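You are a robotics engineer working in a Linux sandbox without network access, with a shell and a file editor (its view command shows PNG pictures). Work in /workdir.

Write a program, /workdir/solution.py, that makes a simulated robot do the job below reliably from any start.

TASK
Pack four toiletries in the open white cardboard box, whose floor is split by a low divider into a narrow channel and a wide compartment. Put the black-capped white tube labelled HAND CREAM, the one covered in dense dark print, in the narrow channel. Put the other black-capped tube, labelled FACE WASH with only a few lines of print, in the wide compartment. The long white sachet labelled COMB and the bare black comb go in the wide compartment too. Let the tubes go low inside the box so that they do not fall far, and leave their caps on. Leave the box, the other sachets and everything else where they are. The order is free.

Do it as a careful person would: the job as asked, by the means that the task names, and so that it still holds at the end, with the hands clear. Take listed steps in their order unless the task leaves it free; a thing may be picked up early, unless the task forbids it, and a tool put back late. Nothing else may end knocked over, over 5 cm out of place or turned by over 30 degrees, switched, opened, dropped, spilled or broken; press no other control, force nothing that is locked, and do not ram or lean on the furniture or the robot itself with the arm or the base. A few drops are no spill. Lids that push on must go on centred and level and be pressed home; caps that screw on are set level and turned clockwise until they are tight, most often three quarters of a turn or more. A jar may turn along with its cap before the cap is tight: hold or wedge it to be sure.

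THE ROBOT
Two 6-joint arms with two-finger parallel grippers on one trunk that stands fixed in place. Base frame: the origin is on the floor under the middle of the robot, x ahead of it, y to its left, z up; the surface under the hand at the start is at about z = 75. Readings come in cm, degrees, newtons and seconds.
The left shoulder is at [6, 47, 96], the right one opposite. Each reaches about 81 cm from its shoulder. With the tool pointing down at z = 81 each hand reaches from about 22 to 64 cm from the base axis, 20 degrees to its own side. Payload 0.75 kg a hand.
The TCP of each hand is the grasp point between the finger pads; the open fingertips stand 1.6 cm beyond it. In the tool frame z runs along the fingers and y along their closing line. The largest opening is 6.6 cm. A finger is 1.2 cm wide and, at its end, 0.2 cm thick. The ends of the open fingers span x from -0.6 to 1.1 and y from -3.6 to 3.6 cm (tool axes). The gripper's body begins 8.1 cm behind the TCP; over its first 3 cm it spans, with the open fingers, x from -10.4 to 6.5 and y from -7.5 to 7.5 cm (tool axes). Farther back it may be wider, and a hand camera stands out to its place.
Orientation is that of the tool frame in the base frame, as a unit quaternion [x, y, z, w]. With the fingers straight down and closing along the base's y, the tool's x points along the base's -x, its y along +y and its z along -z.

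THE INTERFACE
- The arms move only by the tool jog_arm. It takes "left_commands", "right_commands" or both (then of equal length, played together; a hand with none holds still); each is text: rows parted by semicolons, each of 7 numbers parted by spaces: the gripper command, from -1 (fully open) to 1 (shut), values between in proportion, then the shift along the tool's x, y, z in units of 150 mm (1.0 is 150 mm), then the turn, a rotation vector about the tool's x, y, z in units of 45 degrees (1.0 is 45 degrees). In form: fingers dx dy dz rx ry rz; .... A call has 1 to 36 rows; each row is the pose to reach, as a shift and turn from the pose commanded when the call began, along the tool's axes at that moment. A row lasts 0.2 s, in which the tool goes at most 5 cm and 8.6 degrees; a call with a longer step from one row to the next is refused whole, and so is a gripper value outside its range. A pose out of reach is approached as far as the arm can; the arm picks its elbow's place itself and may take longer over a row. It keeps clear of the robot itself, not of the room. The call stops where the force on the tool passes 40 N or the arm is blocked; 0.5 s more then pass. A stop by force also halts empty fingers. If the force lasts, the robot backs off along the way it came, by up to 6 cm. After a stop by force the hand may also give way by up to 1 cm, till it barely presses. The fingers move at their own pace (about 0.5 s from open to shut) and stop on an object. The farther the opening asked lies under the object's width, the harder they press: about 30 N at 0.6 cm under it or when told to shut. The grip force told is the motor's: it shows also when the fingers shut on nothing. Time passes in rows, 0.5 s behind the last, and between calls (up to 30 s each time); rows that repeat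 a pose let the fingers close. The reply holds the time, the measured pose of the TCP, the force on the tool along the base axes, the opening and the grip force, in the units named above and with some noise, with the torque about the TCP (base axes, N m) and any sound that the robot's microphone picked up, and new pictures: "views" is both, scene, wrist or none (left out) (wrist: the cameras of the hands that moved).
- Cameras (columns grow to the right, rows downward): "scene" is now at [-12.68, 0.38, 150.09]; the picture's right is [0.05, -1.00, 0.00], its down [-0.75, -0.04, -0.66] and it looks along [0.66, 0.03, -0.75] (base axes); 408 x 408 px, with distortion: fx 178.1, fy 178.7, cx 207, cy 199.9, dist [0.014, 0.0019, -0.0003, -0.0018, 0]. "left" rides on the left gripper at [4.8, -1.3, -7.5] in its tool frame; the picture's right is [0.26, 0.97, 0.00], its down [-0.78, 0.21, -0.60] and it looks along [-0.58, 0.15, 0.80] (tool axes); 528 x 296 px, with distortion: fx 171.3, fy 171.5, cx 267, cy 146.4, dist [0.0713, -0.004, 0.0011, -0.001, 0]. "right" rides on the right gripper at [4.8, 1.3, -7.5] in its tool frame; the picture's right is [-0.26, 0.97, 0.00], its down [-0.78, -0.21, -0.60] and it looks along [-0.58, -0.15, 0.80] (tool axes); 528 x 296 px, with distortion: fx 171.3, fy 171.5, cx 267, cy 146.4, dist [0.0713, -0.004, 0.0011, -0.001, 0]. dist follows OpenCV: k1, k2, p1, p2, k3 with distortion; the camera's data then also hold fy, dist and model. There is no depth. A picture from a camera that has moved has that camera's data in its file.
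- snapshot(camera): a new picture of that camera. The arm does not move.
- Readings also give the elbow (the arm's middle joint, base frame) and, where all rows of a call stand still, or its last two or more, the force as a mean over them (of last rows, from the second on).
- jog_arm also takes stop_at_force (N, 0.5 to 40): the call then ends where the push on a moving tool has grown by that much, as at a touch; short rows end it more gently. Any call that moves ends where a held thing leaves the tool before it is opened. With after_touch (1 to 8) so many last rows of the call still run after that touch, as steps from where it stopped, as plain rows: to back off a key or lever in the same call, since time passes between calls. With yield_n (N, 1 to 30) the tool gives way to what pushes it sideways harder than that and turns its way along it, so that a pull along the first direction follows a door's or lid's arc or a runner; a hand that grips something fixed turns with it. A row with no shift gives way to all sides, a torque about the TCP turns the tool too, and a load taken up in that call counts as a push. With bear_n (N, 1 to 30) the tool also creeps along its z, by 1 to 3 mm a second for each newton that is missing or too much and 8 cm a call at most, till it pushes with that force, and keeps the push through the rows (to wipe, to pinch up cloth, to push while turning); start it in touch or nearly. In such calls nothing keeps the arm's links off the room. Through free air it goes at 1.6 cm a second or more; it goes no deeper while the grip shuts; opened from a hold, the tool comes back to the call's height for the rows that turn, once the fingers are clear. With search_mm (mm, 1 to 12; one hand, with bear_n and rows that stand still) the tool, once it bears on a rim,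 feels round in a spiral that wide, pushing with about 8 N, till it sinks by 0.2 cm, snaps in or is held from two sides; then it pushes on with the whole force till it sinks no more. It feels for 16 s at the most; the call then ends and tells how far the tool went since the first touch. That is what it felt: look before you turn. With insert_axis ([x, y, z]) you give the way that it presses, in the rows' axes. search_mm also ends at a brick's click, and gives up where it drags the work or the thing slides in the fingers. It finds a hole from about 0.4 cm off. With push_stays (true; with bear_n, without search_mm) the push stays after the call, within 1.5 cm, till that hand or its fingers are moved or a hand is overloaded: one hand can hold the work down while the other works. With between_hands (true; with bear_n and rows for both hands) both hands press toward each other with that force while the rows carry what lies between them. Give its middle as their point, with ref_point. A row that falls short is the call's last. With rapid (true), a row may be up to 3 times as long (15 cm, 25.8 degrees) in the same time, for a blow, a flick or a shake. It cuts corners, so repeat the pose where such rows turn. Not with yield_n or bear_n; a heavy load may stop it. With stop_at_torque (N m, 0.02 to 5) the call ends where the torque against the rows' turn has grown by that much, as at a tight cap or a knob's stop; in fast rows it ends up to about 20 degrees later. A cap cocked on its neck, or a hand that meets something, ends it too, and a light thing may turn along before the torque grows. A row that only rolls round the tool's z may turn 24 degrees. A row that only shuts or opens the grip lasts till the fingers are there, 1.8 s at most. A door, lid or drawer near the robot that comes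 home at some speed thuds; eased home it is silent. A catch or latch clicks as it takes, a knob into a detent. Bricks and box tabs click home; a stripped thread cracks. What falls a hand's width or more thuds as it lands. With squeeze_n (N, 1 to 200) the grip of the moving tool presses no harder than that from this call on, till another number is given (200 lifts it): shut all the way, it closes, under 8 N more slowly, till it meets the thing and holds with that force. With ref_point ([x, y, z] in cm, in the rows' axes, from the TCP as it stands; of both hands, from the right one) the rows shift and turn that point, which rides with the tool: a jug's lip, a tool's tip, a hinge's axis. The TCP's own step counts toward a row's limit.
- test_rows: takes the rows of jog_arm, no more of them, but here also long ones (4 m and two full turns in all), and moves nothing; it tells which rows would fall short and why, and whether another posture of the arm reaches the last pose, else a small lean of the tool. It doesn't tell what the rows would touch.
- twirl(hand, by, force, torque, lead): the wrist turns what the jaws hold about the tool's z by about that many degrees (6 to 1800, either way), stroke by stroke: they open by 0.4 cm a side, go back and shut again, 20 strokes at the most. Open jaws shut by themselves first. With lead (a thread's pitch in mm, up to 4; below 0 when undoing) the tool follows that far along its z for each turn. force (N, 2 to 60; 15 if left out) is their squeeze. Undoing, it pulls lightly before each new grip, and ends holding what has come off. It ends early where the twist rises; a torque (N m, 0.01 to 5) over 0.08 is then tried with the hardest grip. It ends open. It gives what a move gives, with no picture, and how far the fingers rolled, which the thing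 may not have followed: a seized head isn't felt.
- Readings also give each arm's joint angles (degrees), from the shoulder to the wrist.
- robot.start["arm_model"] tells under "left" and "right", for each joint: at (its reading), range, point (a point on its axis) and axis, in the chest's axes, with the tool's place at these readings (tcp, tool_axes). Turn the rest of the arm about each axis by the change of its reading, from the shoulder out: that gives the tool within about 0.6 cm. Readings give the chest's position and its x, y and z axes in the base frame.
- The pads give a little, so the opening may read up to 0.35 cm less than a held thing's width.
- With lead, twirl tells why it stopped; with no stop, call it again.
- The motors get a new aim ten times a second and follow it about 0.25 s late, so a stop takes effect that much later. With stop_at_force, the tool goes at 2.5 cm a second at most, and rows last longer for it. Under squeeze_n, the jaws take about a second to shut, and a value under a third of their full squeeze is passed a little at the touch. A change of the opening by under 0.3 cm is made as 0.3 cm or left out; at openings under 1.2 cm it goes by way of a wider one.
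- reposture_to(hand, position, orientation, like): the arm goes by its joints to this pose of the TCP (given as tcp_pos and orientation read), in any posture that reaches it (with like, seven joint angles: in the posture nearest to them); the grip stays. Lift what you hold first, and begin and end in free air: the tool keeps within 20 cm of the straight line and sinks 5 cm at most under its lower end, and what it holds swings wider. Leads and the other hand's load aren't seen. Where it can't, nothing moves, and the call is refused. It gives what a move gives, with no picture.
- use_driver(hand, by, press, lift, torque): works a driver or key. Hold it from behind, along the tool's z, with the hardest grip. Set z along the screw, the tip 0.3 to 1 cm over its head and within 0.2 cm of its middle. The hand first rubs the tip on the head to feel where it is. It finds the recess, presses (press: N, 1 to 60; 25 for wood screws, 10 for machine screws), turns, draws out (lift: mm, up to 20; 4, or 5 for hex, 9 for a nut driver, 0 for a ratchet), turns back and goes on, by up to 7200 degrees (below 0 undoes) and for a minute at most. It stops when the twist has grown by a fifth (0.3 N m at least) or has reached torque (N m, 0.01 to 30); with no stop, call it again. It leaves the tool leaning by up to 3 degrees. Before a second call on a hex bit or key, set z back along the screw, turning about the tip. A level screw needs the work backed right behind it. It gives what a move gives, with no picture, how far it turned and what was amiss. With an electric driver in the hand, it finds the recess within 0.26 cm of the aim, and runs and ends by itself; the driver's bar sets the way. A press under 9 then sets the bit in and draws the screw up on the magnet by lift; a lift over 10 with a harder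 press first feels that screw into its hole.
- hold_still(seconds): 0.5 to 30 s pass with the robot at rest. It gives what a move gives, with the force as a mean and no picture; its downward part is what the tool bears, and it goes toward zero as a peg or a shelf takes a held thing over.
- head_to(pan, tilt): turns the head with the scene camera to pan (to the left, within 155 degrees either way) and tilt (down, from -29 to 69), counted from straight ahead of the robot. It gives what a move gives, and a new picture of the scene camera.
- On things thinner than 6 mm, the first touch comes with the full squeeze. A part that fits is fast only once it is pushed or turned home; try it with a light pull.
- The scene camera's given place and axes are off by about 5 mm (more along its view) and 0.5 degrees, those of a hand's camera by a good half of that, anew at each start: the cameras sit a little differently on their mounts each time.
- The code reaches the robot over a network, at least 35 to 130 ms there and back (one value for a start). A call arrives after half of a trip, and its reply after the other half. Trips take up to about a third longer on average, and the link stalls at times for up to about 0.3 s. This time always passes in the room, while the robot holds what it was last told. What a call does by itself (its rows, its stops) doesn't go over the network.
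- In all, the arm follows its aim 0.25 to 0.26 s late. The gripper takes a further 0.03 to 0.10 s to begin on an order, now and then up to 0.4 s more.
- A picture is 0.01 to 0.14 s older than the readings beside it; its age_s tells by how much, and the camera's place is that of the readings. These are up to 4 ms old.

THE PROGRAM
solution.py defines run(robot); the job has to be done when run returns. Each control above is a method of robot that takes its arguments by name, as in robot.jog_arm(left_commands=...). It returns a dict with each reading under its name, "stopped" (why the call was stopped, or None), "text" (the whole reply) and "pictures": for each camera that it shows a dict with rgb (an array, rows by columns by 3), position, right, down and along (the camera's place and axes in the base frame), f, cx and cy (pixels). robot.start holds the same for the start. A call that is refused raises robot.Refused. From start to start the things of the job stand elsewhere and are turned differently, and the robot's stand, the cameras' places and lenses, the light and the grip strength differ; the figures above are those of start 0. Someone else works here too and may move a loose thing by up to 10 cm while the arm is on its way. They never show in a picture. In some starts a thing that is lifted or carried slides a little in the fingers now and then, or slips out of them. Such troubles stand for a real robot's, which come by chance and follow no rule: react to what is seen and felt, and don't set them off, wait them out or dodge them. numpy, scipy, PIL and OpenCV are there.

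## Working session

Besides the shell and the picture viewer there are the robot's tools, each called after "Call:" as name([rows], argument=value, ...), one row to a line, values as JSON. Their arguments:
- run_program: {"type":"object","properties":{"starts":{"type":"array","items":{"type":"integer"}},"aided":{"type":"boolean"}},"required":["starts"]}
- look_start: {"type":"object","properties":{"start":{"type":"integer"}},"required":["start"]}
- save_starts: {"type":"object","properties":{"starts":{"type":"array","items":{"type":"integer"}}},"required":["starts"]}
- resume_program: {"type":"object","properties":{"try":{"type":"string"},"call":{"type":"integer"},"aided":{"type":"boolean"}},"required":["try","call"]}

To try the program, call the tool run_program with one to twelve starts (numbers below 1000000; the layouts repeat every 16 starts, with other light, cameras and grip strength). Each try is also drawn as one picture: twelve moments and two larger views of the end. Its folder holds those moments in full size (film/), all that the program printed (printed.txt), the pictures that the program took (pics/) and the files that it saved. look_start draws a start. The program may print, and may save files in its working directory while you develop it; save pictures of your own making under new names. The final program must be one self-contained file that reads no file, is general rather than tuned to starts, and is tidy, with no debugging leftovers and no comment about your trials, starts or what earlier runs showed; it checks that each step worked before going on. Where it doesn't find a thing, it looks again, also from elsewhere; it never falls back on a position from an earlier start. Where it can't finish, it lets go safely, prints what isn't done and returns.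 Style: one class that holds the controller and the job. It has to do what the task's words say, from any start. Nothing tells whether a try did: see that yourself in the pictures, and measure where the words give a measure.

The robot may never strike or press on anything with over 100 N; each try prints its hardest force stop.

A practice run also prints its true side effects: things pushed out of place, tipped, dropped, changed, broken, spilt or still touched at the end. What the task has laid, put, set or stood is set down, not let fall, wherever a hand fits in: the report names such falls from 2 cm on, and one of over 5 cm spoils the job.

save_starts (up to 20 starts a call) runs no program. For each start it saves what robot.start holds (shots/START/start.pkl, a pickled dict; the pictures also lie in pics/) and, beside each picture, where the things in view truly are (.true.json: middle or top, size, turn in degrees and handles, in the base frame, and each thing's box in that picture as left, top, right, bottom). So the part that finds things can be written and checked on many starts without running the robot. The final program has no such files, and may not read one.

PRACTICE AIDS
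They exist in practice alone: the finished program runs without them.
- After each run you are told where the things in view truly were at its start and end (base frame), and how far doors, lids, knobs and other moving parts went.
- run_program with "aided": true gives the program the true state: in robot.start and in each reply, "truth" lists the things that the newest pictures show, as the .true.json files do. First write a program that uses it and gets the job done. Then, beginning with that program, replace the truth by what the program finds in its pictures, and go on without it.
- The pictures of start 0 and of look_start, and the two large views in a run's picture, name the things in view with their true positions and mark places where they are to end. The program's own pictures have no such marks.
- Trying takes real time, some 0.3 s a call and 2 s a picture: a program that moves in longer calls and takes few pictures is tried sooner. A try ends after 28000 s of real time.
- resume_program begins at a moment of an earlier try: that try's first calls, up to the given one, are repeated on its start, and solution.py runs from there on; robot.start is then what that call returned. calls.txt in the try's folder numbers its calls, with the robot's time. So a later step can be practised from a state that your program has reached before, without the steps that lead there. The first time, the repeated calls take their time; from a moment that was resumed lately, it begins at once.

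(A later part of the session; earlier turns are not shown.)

View /workdir/pics/m.png

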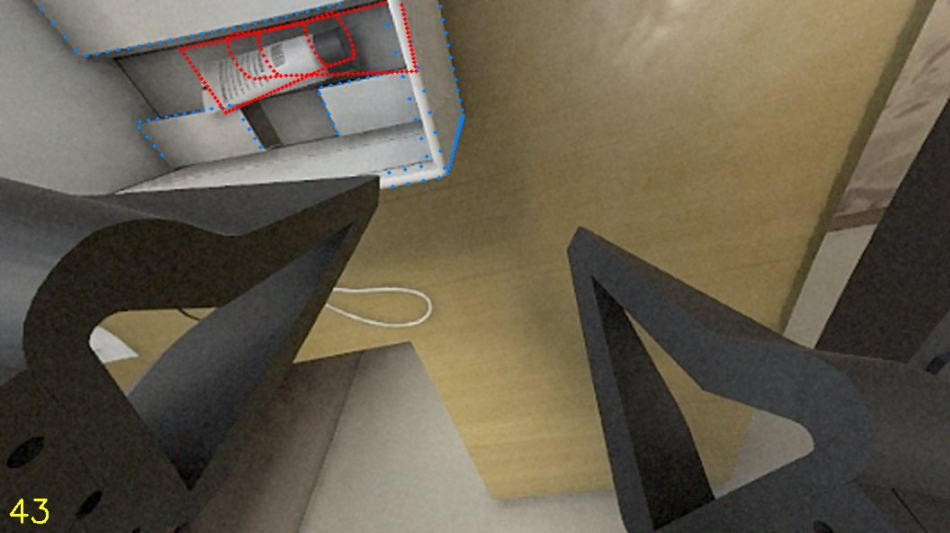

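```bash
cd /workdir && sed -n 1,560p solution.py
```

```text
"""Pack two tubes, a sachet and a comb into the compartments of an open box.

Lengths are in cm and angles in degrees. Poses are 4 x 4 transforms, in the base frame unless said otherwise.
"""
import contextlib
import itertools

import cv2
import numpy as np
from scipy import ndimage
from scipy.spatial.transform import Rotation

TABLE_Z = 75.0
DOWN = np.diag([-1.0, 1.0, -1.0])
SIDE = {"left": 1, "right": -1}

# The box: x away from the robot, y to the left, origin under its middle.
BOX_OUT = np.array([11.7, 15.7])
BOX_IN = np.array([11.1, 15.1])
RIM = 15.0
FLOOR = 0.3
BOX_SOLID = np.r_[-BOX_OUT, 0], np.r_[BOX_OUT, RIM]
DIVIDER = ((-11.1, 4.3, FLOOR), (11.1, 8.15, 2.55))
BLOCKS = (DIVIDER,
          ((-11.1, 11.9, FLOOR), (-2.3, 15.1, 2.6)),
          ((3.8, 11.9, FLOOR), (11.1, 15.1, 2.6)),
          ((-11.1, -15.1, FLOOR), (11.1, -10.6, 2.3)))
WALLS = (((-11.7, -15.7, 0), (-11.1, 15.7, RIM)), ((11.1, -15.7, 0), (11.7, 15.7, RIM)),
         ((-11.7, -15.7, 0), (11.7, -15.1, RIM)), ((-11.7, 15.1, 0), (11.7, 15.7, RIM)))


# ---------------------------------------------------------------- poses

def turn(axes, *angles):
    """Product of turns about the named axes; arrays of angles give a stack."""
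    out = np.eye(3)
    for axis, angle in zip(axes, angles):
        i, j, k = np.roll((0, 1, 2), -"xyz".index(axis))
        c, s = np.cos(np.radians(angle)), np.sin(np.radians(angle))
        step = np.zeros(np.shape(c) + (3, 3))
        step[..., i, i], step[..., j, j], step[..., k, k], step[..., j, k], step[..., k, j] = 1, c, c, -s, s
        out = out @ step
    return out


def vector(x, y, z):
    return np.stack(np.broadcast_arrays(x, y, z), -1).astype(float)


def excess(x):
    return np.maximum(x, 0)


def pose(position=(0, 0, 0), rotation=np.eye(3)):
    """4 x 4 transform, or a stack of them."""
    position, rotation = np.asarray(position, float), np.asarray(rotation, float)
    out = np.zeros(np.broadcast_shapes(position.shape[:-1], rotation.shape[:-2]) + (4, 4))
    out[..., :3, :3], out[..., :3, 3], out[..., 3, 3] = rotation, position, 1
    return out


def flat_pose(x, y, yaw, z=TABLE_Z):
    return pose(vector(x, y, z), turn("z", yaw))


def inv(t):
    back = np.swapaxes(t[..., :3, :3], -1, -2)
    return pose(-(back @ t[..., :3, 3:])[..., 0], back)


def apply(t, points):
    return np.asarray(points, float) @ np.swapaxes(t[..., :3, :3], -1, -2) + t[..., None, :3, 3]


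def nudged(t, x):
    """Pose t shifted by x[:3] and turned about its own origin by x[3:], in the outer axes."""
    return pose(t[:3, 3] + x[:3], Rotation.from_rotvec(x[3:6], degrees=True).as_matrix() @ t[:3, :3])


def difference(a, b):
    """The x for which nudged(b, x) is a."""
    spin = Rotation.from_matrix(a[:3, :3] @ b[:3, :3].T).as_rotvec(degrees=True)
    return np.r_[a[:3, 3] - b[:3, 3], spin]


def yaw_of(t):
    return np.degrees(np.arctan2(t[..., 1, 0], t[..., 0, 0]))


def along(a, b, step):
    return np.linspace(a, b, max(2, int(np.ceil(np.linalg.norm(np.subtract(a, b)) / step)) + 1))


# ---------------------------------------------------------------- pictures

def camera_pose(picture):
    axes = np.array([picture["right"], picture["down"], picture["along"]], float).T
    return pose(picture["position"], Rotation.from_matrix(axes).as_matrix())


def project(picture, points):
    """Pixels of points given in the camera's frame, and which of them are in view."""
    depth = np.maximum(points[..., 2], 1e-3)
    x, y = np.clip(points[..., 0] / depth, -2.5, 2.5), np.clip(points[..., 1] / depth, -2.5, 2.5)
    k1, k2, p1, p2, k3 = picture["dist"]
    r2 = np.minimum(x * x + y * y, 4)
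    k = 1 + r2 * (k1 + r2 * (k2 + r2 * k3))
    u = picture["cx"] + picture["f"] * (x * k + 2 * p1 * x * y + p2 * (r2 + 2 * x * x))
    v = picture["cy"] + picture["fy"] * (y * k + p1 * (r2 + 2 * y * y) + 2 * p2 * x * y)
    rows, cols = picture["rgb"].shape[:2]
    return np.stack([u, v], -1), (depth > 0.5) & (u > 1) & (u < cols - 2) & (v > 1) & (v < rows - 2)


def sample(image, uv):
    if not len(uv):
        return np.zeros((0, 1), np.float32)
    uv = uv.astype(np.float32).reshape(len(uv), -1, 2)
    return cv2.remap(image, uv[..., 0], uv[..., 1], cv2.INTER_LINEAR, borderMode=cv2.BORDER_REPLICATE)


def channels(picture):
    """Log brightness in blue, where white stands out from wood, and in red, where black does."""
    rgb = cv2.GaussianBlur(picture["rgb"].astype(np.float32), (0, 0), 0.7)
    return np.log(rgb[..., 2] + 20), np.log(rgb[..., 0] + 20)


def edge_points(segments, step):
    """Rows of point, tangent, way to the brighter side, channel, and whether that side is known."""
    rows = []
    for a, b, bright, channel, known in segments:
        tangent = np.subtract(b, a) / np.linalg.norm(np.subtract(b, a))
        line = along(a, b, step)
        rows += [np.r_[p, tangent, bright, channel, known] for p in (line[1:] + line[:-1]) / 2]
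    return np.array(rows)


def hidden(points, eye, solids):
    """Which points the axis-parallel solids hide from the eye."""
    ray = eye - points
    ray = np.where(np.abs(ray) < 1e-9, 1e-9, ray)
    out = np.zeros(len(points), bool)
    for low, high in solids:
        a, b = (np.add(low, 0.03) - points) / ray, (np.subtract(high, 0.03) - points) / ray
        enter, leave = np.minimum(a, b).max(1), np.maximum(a, b).min(1)
        out |= (enter < leave) & (leave > 0) & (enter < 1)
    return out


def linearise(picture, edges, to_camera, x, blocked):
    """Pixels, normals and normal flow per parameter of those edge points that can be seen."""
    here = to_camera(x)
    uv, seen = project(picture, apply(here, edges[:, :3]))
    tangent = project(picture, apply(here, edges[:, :3] + 0.05 * edges[:, 3:6]))[0] - uv
    length = np.linalg.norm(tangent, axis=1)
    tangent /= length[:, None] + 1e-9
    normal = tangent[:, ::-1] * [1, -1]
    side = project(picture, apply(here, edges[:, :3] + 0.05 * edges[:, 6:9]))[0] - uv
    normal *= np.where((side * normal).sum(1) < 0, -1, 1)[:, None]
    flow = np.stack([((project(picture, apply(to_camera(x + 0.01 * e), edges[:, :3]))[0] - uv) * normal).sum(1)
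                     for e in np.eye(len(x))], 1) / 0.01
    seen &= length > 0.02
    seen &= sample(blocked, uv)[:, 0] < 0.5
    return edges[seen], uv[seen], tangent[seen], normal[seen], flow[seen]


def edge_strength(planes, blocked, edges, uv, tangent, normal, reach):
    """Contrast of the wanted kind at each pixel's step along every point's normal."""
    steps = np.arange(-reach - 1, reach + 2)
    line = uv[:, None] + steps[None, :, None] * normal[:, None]
    profiles = [sum(sample(plane, line + k * tangent[:, None]) for k in (-2, -1, 0, 1, 2)) / 5 for plane in planes]
    profile = np.where(edges[:, 9:10] > 0, profiles[1], profiles[0])
    slope = (profile[:, 2:] - profile[:, :-2]) / 2
    slope = np.where(edges[:, 10:11] > 0, np.maximum(slope, 0), np.abs(slope))
    return slope * (sample(blocked, line[:, 1:-1]) < 0.5)


def register(picture, model, to_camera, sigma, blocked=None, search=40):
    """Fit model edges to a picture.

    to_camera(x) takes the model into the camera's frame, sigma is the prior spread of x about
    zero and model(eye) gives the edge points. Returns x, its information matrix and the support:
    the share of the points that lie on an edge, or less where the ends or one long side are missed.
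    """
    sigma = np.asarray(sigma, float)
    planes = channels(picture)
    blocked = np.zeros(planes[0].shape, np.float32) if blocked is None else blocked
    rng = np.random.default_rng(0)
    x = np.zeros(len(sigma))
    prior = np.diag(sigma ** -2)

    def visible(x):
        return linearise(picture, model(inv(to_camera(x))[:3, 3]), to_camera, x, blocked)

    for reach, spread in ((search, 1.0), (search // 3, 0.4)) if search else ():
        edges, uv, tangent, normal, flow = visible(x)
        if len(edges) < 12:
            return x, prior, 0.0
        table = np.tanh(edge_strength(planes, blocked, edges, uv, tangent, normal, reach) / 0.03)
        table -= ndimage.uniform_filter1d(table, 15, axis=1)
        trials = rng.normal(size=(3000, len(x))) * sigma * spread
        for blur in reach * np.array([0.1, 0.08, 0.06, 0.045, 0.03, 0.02]):
            soft = ndimage.gaussian_filter1d(table, max(blur, 0.7), axis=1) * max(blur, 1)
            soft[:, [0, -1]] = 0
            index = np.clip(np.rint(trials @ flow.T).astype(int) + reach, 0, 2 * reach)
            score = soft[np.arange(len(edges)), index].mean(1) - 0.004 * (((x + trials) / sigma) ** 2).sum(1)
            elite = trials[np.argsort(-score)[:60]]
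            scatter = np.linalg.cholesky(np.linalg.inv(flow.T @ flow / len(flow) / (1.5 * blur) ** 2
                                                       + prior / (0.4 * spread) ** 2))
            trials = np.vstack([elite, np.repeat(elite, 40, 0) + rng.normal(size=(2400, len(x))) @ scatter.T])
        x = x + elite[0]

    for reach in (5, 4, 3, 3, 3):
        edges, uv, tangent, normal, flow = visible(x)
        if len(edges) < 12:
            return x, prior, 0.0
        table = edge_strength(planes, blocked, edges, uv, tangent, normal, reach)
        steps = np.arange(-reach, reach + 1)
        peak = np.argmax(table * np.exp(-0.5 * (steps / reach) ** 2), 1).clip(1, 2 * reach - 1)
        before, top, after = (table[np.arange(len(peak)), peak + k] for k in (-1, 0, 1))
        offset = steps[peak] + np.clip(0.5 * (after - before) / np.maximum(2 * top - before - after, 1e-6), -1, 1)
        found = (top > 0.01) & (top >= before) & (top >= after)
        step = np.zeros(len(x))
        for _ in range(4):
            miss = offset - flow @ step
            weight = found * np.tanh(top / 0.04) / (1 + miss ** 2) / 6
            information = flow.T @ (flow * weight[:, None]) + prior
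            step = np.linalg.solve(information, flow.T @ (weight * offset) - prior @ x)
        x = x + step
    good, across = found & (np.abs(miss) < 1.5), np.abs(edges[:, 3]) < 0.5
    parts = across, ~across & (edges[:, 1] > 0), ~across & (edges[:, 1] < 0)
    support = min([good.mean()] + [good[part].mean() + 0.35 for part in parts if part.sum() > 5])
    return x, information, float(support)


def box_segments():
    """The edges of the box, each with the way to its brighter side where that is known."""
    out = []
    corners = np.array([(1, 1), (-1, 1), (-1, -1), (1, -1)])
    for a, b in zip(corners, np.roll(corners, -1, 0)):
        outward = np.r_[(a + b) / 2, 0]
        out.append((np.r_[a * BOX_OUT, RIM], np.r_[b * BOX_OUT, RIM], -outward, 0, 1))
        out.append((np.r_[a * BOX_IN, RIM], np.r_[b * BOX_IN, RIM], outward, 0, 1))
        out.append((np.r_[a * BOX_OUT, 0], np.r_[b * BOX_OUT, 0], (0, 0, 1), 0, 1))
        out.append((np.r_[a * BOX_OUT, 0], np.r_[a * BOX_OUT, RIM], -outward, 0, 0))
        out.append((np.r_[a * BOX_IN, 2.6], np.r_[a * BOX_IN, RIM], outward, 0, 0))
    for (x0, y0, _), (x1, y1, z) in BLOCKS:
        for y, way in ((y0, 1), (y1, -1)):
            if abs(y) < BOX_IN[1]:
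                out.append(((x0, y, z), (x1, y, z), (0, way, 0), 0, 1))
        for x, way in ((x0, 1), (x1, -1)):
            out.append(((x, y0, z), (x, y1, z), (way, 0, 0), 0, 1))
    return out


BOX_EDGES = edge_points(box_segments(), 0.7)
BOX_OUTLINE = np.vstack([BOX_EDGES[BOX_EDGES[:, 2] == RIM][::2],
                         edge_points([(np.r_[-BOX_OUT, 0], np.r_[BOX_OUT * (-1, 1), 0], (1, 0, 0), 0, 1)], 1.4)])


def box_model(eye):
    return BOX_EDGES[~hidden(BOX_EDGES[:, :3], eye, WALLS + BLOCKS)]


def finger_edges(gap):
    """The outline of the fingertips in the tool's frame, as a hand's camera sees it."""
    half, out = gap / 2, []
    for s in (-1, 1):
        out.append(((-0.1, s * half, 1.6), (-2.06, s * (half + 0.6), -3), (-1, -s, 0), 1, 1))
        out.append(((-0.1, s * half, 1.6), (0.84, s * half, 1.6), (0, -s, 0.5), 1, 1))
        out.append(((0.84, s * (half + 0.25), 1.6), (1.49, s * (half + 1.52), -1.5), (1, 0, 0.3), 1, 1))
    return edge_points(out, 0.15)


def finger_slices(gap, side):
    """Corners of a finger's cross-sections from its tip to the rail: z, x from and to, y from and to."""
    slices = ((1.6, -0.3, 0.85, 0, 0.25), (-3, -2.1, 1.85, 0.4, 2.2), (-4.1, -2.5, 2.9, 0.5, 2.6),
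              (-5.2, -2.8, 3.25, 0.6, 2.8), (-6, -2.4, 2.6, 0.7, 2.8), (-7.5, -1.7, 2.2, 0.7, 2.8))
    return np.array([[(x, side * (gap / 2 + y), z) for x, y in ((x0, y0), (x1, y0), (x1, y1), (x0, y1))]
                     for z, x0, x1, y0, y1 in slices])


def silhouette(picture, to_camera, solids, grow):
    """Mask of convex solids, each given by its corners."""
    mask = np.zeros(picture["rgb"].shape[:2], np.uint8)
    for corners in solids:
        a, b = np.triu_indices(len(corners), 1)
        points = apply(to_camera, np.linspace(corners[a], corners[b], 12).reshape(-1, 3))
        points = points[points[:, 2] > 0.4 * np.abs(points[:, :2]).max(1)]
        if len(points) > 2:
            cv2.fillConvexPoly(mask, cv2.convexHull(np.rint(project(picture, points)[0]).astype(np.int32)), 1)
    return cv2.dilate(mask, np.ones((2 * grow + 1, 2 * grow + 1), np.uint8)).astype(np.float32)


def finger_mask(picture, mount, gap):
    parts = [slices[i:i + 2].reshape(-1, 3) for slices in (finger_slices(gap, 1), finger_slices(gap, -1))
             for i in range(len(slices) - 1)]
    return silhouette(picture, inv(mount), parts, 4)


# ---------------------------------------------------------------- the things

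def sections(rows):
    rows = np.array(rows, float)
    x = along(rows[0, 0], rows[-1, 0], 0.35)
    return np.stack([np.interp(x, rows[:, 0], column) for column in rows.T], 1)


# Oval cross-sections of each thing as it lies: x, middle y and z, half width, half thickness, blackness.
SHAPES = {
    "tube": sections([(-6.1, 0, 1.31, 1.2, 1.2, 1), (-4.3, 0, 1.2, 1.2, 1.2, 1), (-4.2, 0, 1.19, 1.2, 1.17, 0),
                      (0, 0, 0.9, 1.54, 0.9, 0), (3, 0, 0.69, 1.78, 0.5, 0), (5.05, 0, 0.55, 1.95, 0.08, 0)]),
    "sachet": sections([(-8, 0, 0.45, 2.8, 0.05, 0), (-6, 0, 0.45, 2.72, 0.42, 0),
                        (6, 0, 0.45, 2.72, 0.42, 0), (8, 0, 0.45, 2.8, 0.05, 0)]),
    "comb": sections([(-9.1, 0.2, 0.2, 1.0, 0.2, 1), (-8.4, 0.15, 0.2, 1.1, 0.2, 1), (-4.4, 0.15, 0.2, 1.1, 0.2, 1),
                      (-1.3, 0.4, 0.2, 0.85, 0.2, 1), (0, 0, 0.2, 1.25, 0.2, 1), (9.1, 0, 0.2, 1.25, 0.2, 1)]),
}
# An altered comb lies on its other side. An altered sachet has been pinched, and only its ends keep their shape.
ALTERED = {"comb": SHAPES["comb"] * (1, -1, 1, 1, 1, 1),
           "sachet": SHAPES["sachet"][np.abs(SHAPES["sachet"][:, 0]) > 3.5]}
SHOULDER_X = -4.25
KIND = {"hand cream": "tube", "face wash": "tube", "sachet": "sachet", "comb": "comb"}


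def section_at(kind, x):
    return np.stack([np.interp(x, SHAPES[kind][:, 0], column) for column in SHAPES[kind].T], -1)


def surface(rows, angles):
    """Points round cross-sections, the angles counted from +y toward +z."""
    x, y, z, a, b = (rows[..., k, None] for k in range(5))
    angles = np.radians(angles)
    return np.stack(np.broadcast_arrays(x, y + a * np.cos(angles), z + b * np.sin(angles)), -1).reshape(-1, 3)


HULLS = {kind: surface(section_at(kind, np.linspace(rows[0, 0], rows[-1, 0], 7)), np.arange(0, 360, 60))
         for kind, rows in SHAPES.items()}
# Points on a thing's black part and on the pale beside it, and the least contrast between the two.
BLACK = {"tube": (surface(section_at("tube", np.linspace(-5.8, -4.6, 6)), np.linspace(60, 120, 5)),
                  surface(section_at("tube", np.linspace(-3.5, 4, 20)), np.linspace(60, 120, 5)), 0.6),
         "comb": (vector(np.linspace(-8, 8, 30), [[-0.3], [0], [0.3]], 0.4).reshape(-1, 3),
                  vector(np.linspace(-8, 8, 30), [[-2], [2]], 0).reshape(-1, 3), 0.4)}


def outline(kind, eye, altered=False):
    """Edge points of a thing as seen from a point of its own frame."""
    rows = (ALTERED if altered else SHAPES)[kind]
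    x, y, z, a, b, black = rows.T
    black = np.rint(black)
    curves = []
    for side in (-1, 1):
        normal = side * np.c_[0 * x, eye[2] - z, y - eye[1]]
        normal /= np.linalg.norm(normal, axis=1)[:, None]
        reach = normal[:, 1:] * np.c_[a, b]
        points = np.c_[x, np.c_[y, z] + reach * np.c_[a, b] / np.linalg.norm(reach, axis=1)[:, None]]
        curves.append((points, normal * (2 * black - 1)[:, None], black))
    facing = np.degrees(np.arctan2(eye[2] - z[0], eye[1] - y[0]))
    ends = [(rows[0], -1, eye[0] < x[0]), (rows[-1], 1, eye[0] > x[-1])]
    if kind == "tube":
        ends.append((np.r_[section_at(kind, SHOULDER_X)[:5], 0], -1, False))
    for row, way, open_end in ends:
        count = int(2 * row[3] / 0.25)
        if row[4] > 0.5:
            points = surface(row, facing + 180 * open_end + np.linspace(-60, 60, count))
        else:
            points = row[:3] + np.outer(np.linspace(-0.85, 0.85, count), (0, row[3], 0))
        curves.append((points, np.tile((way * (2 * row[5] - 1), 0, 0), (count, 1)), np.full(count, row[5])))
    out = []
    for points, bright, channel in curves:
        tangent = np.gradient(points, axis=0)
        out.append(np.c_[points, tangent / np.linalg.norm(tangent, axis=1)[:, None], bright, channel, 1 + 0 * channel])
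    return np.vstack(out)


def thing_mask(picture, to_camera, kind):
    return silhouette(picture, to_camera, [HULLS[kind]], 5)


def box_mask(picture, to_camera):
    corners = np.array(list(itertools.product(*zip(*BOX_SOLID))))
    return silhouette(picture, to_camera, [corners], 0)


def opening_mask(picture, to_camera):
    corners = np.array(list(itertools.product(*zip(-BOX_IN, BOX_IN), [RIM])))
    return silhouette(picture, to_camera, [corners], 0)


def search(picture, camera, edges, low, high, yaws, blocked=None, black=None, cell=0.3):
    """Try an outline at every place of a level patch and at every turn.

    camera is the camera's pose in the patch's frame, whose z = 0 is what the thing stands on.
    With black, only places count where the thing's black part is black.
    Returns the separate best matches as (score, x, y, yaw), the best first.
    """
    pad = int(np.linalg.norm(edges[:, :2], axis=1).max() / cell) + 2
    xs, ys = (np.arange(a - pad * cell, b + pad * cell, cell) for a, b in zip(low, high))
    grid = np.stack(np.meshgrid(xs, ys, [0.0], indexing="ij"), -1)[:, :, 0]
    planes = channels(picture)
    blocked = np.zeros(planes[0].shape, np.float32) if blocked is None else blocked
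    kinds, group = np.unique(np.rint(np.c_[edges[:, 6:10], edges[:, 2] / RIM]), axis=0, return_inverse=True)
    size = len(xs) - 2 * pad, len(ys) - 2 * pad

    def from_above(channel, points):
        uv, seen = project(picture, apply(inv(camera), grid + (0, 0, points[:, 2].mean())))
        seen = (seen & (sample(blocked, uv) < 0.5)).astype(np.float32)
        return cv2.GaussianBlur(sample(planes[channel], uv), (0, 0), 0.8), cv2.erode(seen, np.ones((3, 3)))

    def gather(plane, points, yaw):
        cells = np.rint(points[:, :3] @ turn("z", yaw)[:2].T / cell).astype(int) + pad
        return sum((plane[i:i + size[0], j:j + size[1]] for i, j in cells), np.zeros(size, np.float32))

    layers = [from_above(int(kind[3]), edges[group == k]) for k, kind in enumerate(kinds)]
    layers = [(np.gradient(tone, cell), seen) for tone, seen in layers]
    patches = [(points[::2], *from_above(1, points)) for points in black[:2]] if black else []
    best, best_yaw = np.full(size, -1, np.float32), np.zeros(size)
    for yaw in yaws:
        total, count = np.zeros((2, 2, *size), np.float32)
        for k, ((dx, dy), seen) in enumerate(layers):
            way = (turn("z", yaw) @ kinds[k, :3]).astype(np.float32)
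            across = np.abs(dx * way[1] - dy * way[0])
            fit = np.tanh((dx * way[0] + dy * way[1] - 0.5 * across) / 0.12) * seen
            for side in (0, 1):
                points = edges[(group == k) & ((edges[:, 1] > 0) == side)]
                total[side] += gather(fit, points, yaw)
                count[side] += gather(seen, points, yaw)
        halves = total / np.maximum(count, 0.35 * len(edges))
        score = (halves.min(0) + halves.mean(0)) / 2
        if black:
            (dark, shown), (pale, beside) = ((gather(tone * seen, points, yaw), gather(seen, points, yaw) + 1e-6)
                                             for points, tone, seen in patches)
            score *= (pale / beside - dark / shown > black[2]) & (np.minimum(shown, beside) > 5)
        best_yaw[score > best] = yaw
        best = np.maximum(best, score)
    peaks = np.argwhere(best == ndimage.maximum_filter(best, int(5 / cell)))
    return sorted(((float(best[i, j]), xs[i + pad], ys[j + pad], best_yaw[i, j]) for i, j in peaks), reverse=True)[:6]


def print_share(picture, to_camera):
    """How much of a tube's upper face is dark print."""
    rows = section_at("tube", np.linspace(-3.2, 4.2, 90))
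    uv, seen = project(picture, apply(to_camera, surface(rows, np.linspace(55, 125, 20))))
    face = sample(channels(picture)[1], uv.reshape(90, 20, 2))
    ink = cv2.morphologyEx(face, cv2.MORPH_CLOSE, np.ones((25, 1))) - face
    return float(ink.ravel()[seen].mean()) if seen.any() else 0.0


TUBE_FACE = surface(section_at("tube", np.linspace(-3.2, 4.4, 100)), np.linspace(68, 112, 8))
TUBE_CAP = surface(section_at("tube", np.linspace(-5.6, -4.6, 3)), np.linspace(50, 130, 7))
TUBE_NECK = surface(section_at("tube", np.linspace(-4.0, -3.4, 3)), np.linspace(50, 130, 7))


def lettering(picture, blocked):
    """The thin dark strokes of a picture, about a mean of zero."""
    ink = cv2.morphologyEx(channels(picture)[1], cv2.MORPH_BLACKHAT, np.ones((9, 9)))
    return np.tanh((cv2.GaussianBlur(ink, (0, 0), 1.2) - cv2.GaussianBlur(ink, (0, 0), 5)) / 0.04) * (1 - blocked)


def print_pattern(picture, strokes, to_camera):
    """The strokes on a tube's upper face as a unit vector, for one pose or a stack of them."""
    uv, seen = project(picture, apply(to_camera, TUBE_FACE))
    pattern = sample(strokes, uv).reshape(seen.shape) * seen
    return pattern / (np.linalg.norm(pattern, axis=-1, keepdims=True) + 1e-6)


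def cap_contrast(picture, tone, blocked, to_camera):
    """How much darker than its neck a tube's cap is, for one pose or a stack of them."""
    (cap, cap_seen), (neck, neck_seen) = (project(picture, apply(to_camera, part)) for part in (TUBE_CAP, TUBE_NECK))
    contrast = np.tanh(sample(tone, neck) - sample(tone, cap)) * (1 - sample(blocked, cap))
    return (contrast.reshape(cap_seen.shape) * cap_seen * neck_seen).mean(-1)


# ---------------------------------------------------------------- the arms

UPPER_ARM = np.array([5.955, 0, 30.0])
FOREARM = 30.0
WRIST_TO_TCP = 19.98
# The wrist's distance from the shoulder: beyond the easy reach, joint friction reads as a large force.
EASY_REACH, REACH = 56.0, 60.0
WRIST_TO_TOOL = np.array([[0, 0, 1.0], [0, 1, 0], [-1, 0, 0]])
JOINT_LOW = np.array([-150, -90, 20, -115, 12, -166])
JOINT_HIGH = np.array([150, 67, 170, 115, 114, 166])
DECK_X, DECK_Z = 17.5, 83.5
OPEN = 6.6


def shoulder(hand):
    return np.array([6.0, 47.0 * SIDE[hand], 96.0])


def forward(hand, q):
    """The tool's pose at these joint angles."""
    s, q = SIDE[hand], np.moveaxis(q, -1, 0)
    upper = turn("zy", -s * q[0], q[1])
    fore = upper @ turn("y", q[2] - 90)
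    tool = fore @ turn("xyx", -s * q[3], q[4], -s * q[5]) @ WRIST_TO_TOOL
    return pose(shoulder(hand) + upper @ UPPER_ARM + FOREARM * fore[..., 0] + WRIST_TO_TCP * tool[..., 2], tool)


def wrist_of(hand, tool):
    """The wrist as seen from the shoulder."""
    return tool[..., :3, 3] - WRIST_TO_TCP * tool[..., :3, 2] - shoulder(hand)


def joints(hand, tool):
    """The joint angles for this pose of the tool, elbow up and wrist bent down."""
    s, w = SIDE[hand], wrist_of(hand, tool)
    a, b, d = np.linalg.norm(UPPER_ARM), FOREARM, np.linalg.norm(w, axis=-1)
    crook = np.arctan2(UPPER_ARM[0], UPPER_ARM[2])
    at_shoulder = np.arccos(np.clip((a * a + d * d - b * b) / (2 * a * d), -1, 1))
    at_elbow = np.arccos(np.clip((a * a + b * b - d * d) / (2 * a * b), -1, 1))
    heading, lean, bend = np.degrees([np.arctan2(w[..., 1], w[..., 0]), np.arccos(w[..., 2] / d) - crook - at_shoulder,
                                      np.pi + crook - at_elbow])
    m = np.swapaxes(turn("zy", heading, lean + bend - 90), -1, -2) @ tool[..., :3, :3] @ WRIST_TO_TOOL.T
    twist, flex, roll = np.degrees([np.arctan2(m[..., 1, 0], -m[..., 2, 0]), np.arccos(np.clip(m[..., 0, 0], -1, 1)),
                                    np.arctan2(m[..., 0, 1], m[..., 0, 2])])
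    return np.stack([-s * heading, lean, bend, -s * twist, flex, -s * roll], -1)


def strain(hand, tool):
    """Cost of stretching the arm to a pose; it is steep beyond what the arm can do."""
    q, reach = joints(hand, tool), np.linalg.norm(wrist_of(hand, tool), axis=-1)
    return (0.06 * excess(reach - EASY_REACH) ** 2 + 10 * excess(reach - REACH)
            + 2 * (excess(JOINT_LOW - q) + excess(q - JOINT_HIGH)).sum(-1))


def raised(hand, tool, height):
    """The pose so much higher, drawn toward the shoulder so that a stretched arm stretches no more."""
    reach = np.clip(np.linalg.norm(wrist_of(hand, tool), axis=-1), EASY_REACH, REACH)
    tool = pose(tool[..., :3, 3] + vector(0, 0, height), tool[..., :3, :3])
    w = wrist_of(hand, tool)
    radius = np.linalg.norm(w[..., :2], axis=-1)
    tool[..., :2, 3] -= w[..., :2] * excess(1 - np.sqrt(excess(reach ** 2 - w[..., 2] ** 2)) / radius)[..., None]
    return tool


def row_count(hand, q):
    """How many rows each step of a series of joint angles takes at full pace."""
    tools = forward(hand, q)
    steps = inv(tools[:-1]) @ tools[1:]
    spin = np.degrees(Rotation.from_matrix(steps[:, :3, :3]).magnitude())
    return np.maximum(np.linalg.norm(steps[:, :3, 3], axis=1) / 4, spin / 7)


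def wire_box(low, high, step=1.2):
    corners = np.array(list(itertools.product(*zip(low, high))), float)
    return np.vstack([along(corners[i], corners[j], step) for i in range(8) for j in range(i) if i ^ j in (1, 2, 4)])


def finger_points(gap):
    lines = [along(a, b, 0.9)[:-1] for side in (-1, 1) for corner in finger_slices(gap, side).swapaxes(0, 1)
             for a, b in zip(corner, corner[1:])]
    return np.vstack(lines)


def body_points(hand):
    """Rail, both camera housings, motor and wrist, in the tool's frame."""
    y = -1.3 * SIDE[hand]
    return np.unique(np.vstack([
        wire_box((-1.7, -7.5, -10.4), (2.2, 7.5, -7.5), 1.5), wire_box((4.5, y - 0.9, -9.4), (6.5, y + 0.9, -7.3), 2.5),
        wire_box((-10.4, -3, -13.9), (-6, 3, -9.9), 2.5), wire_box((-6, -3, -13), (-3.4, 3, -12), 3),
```

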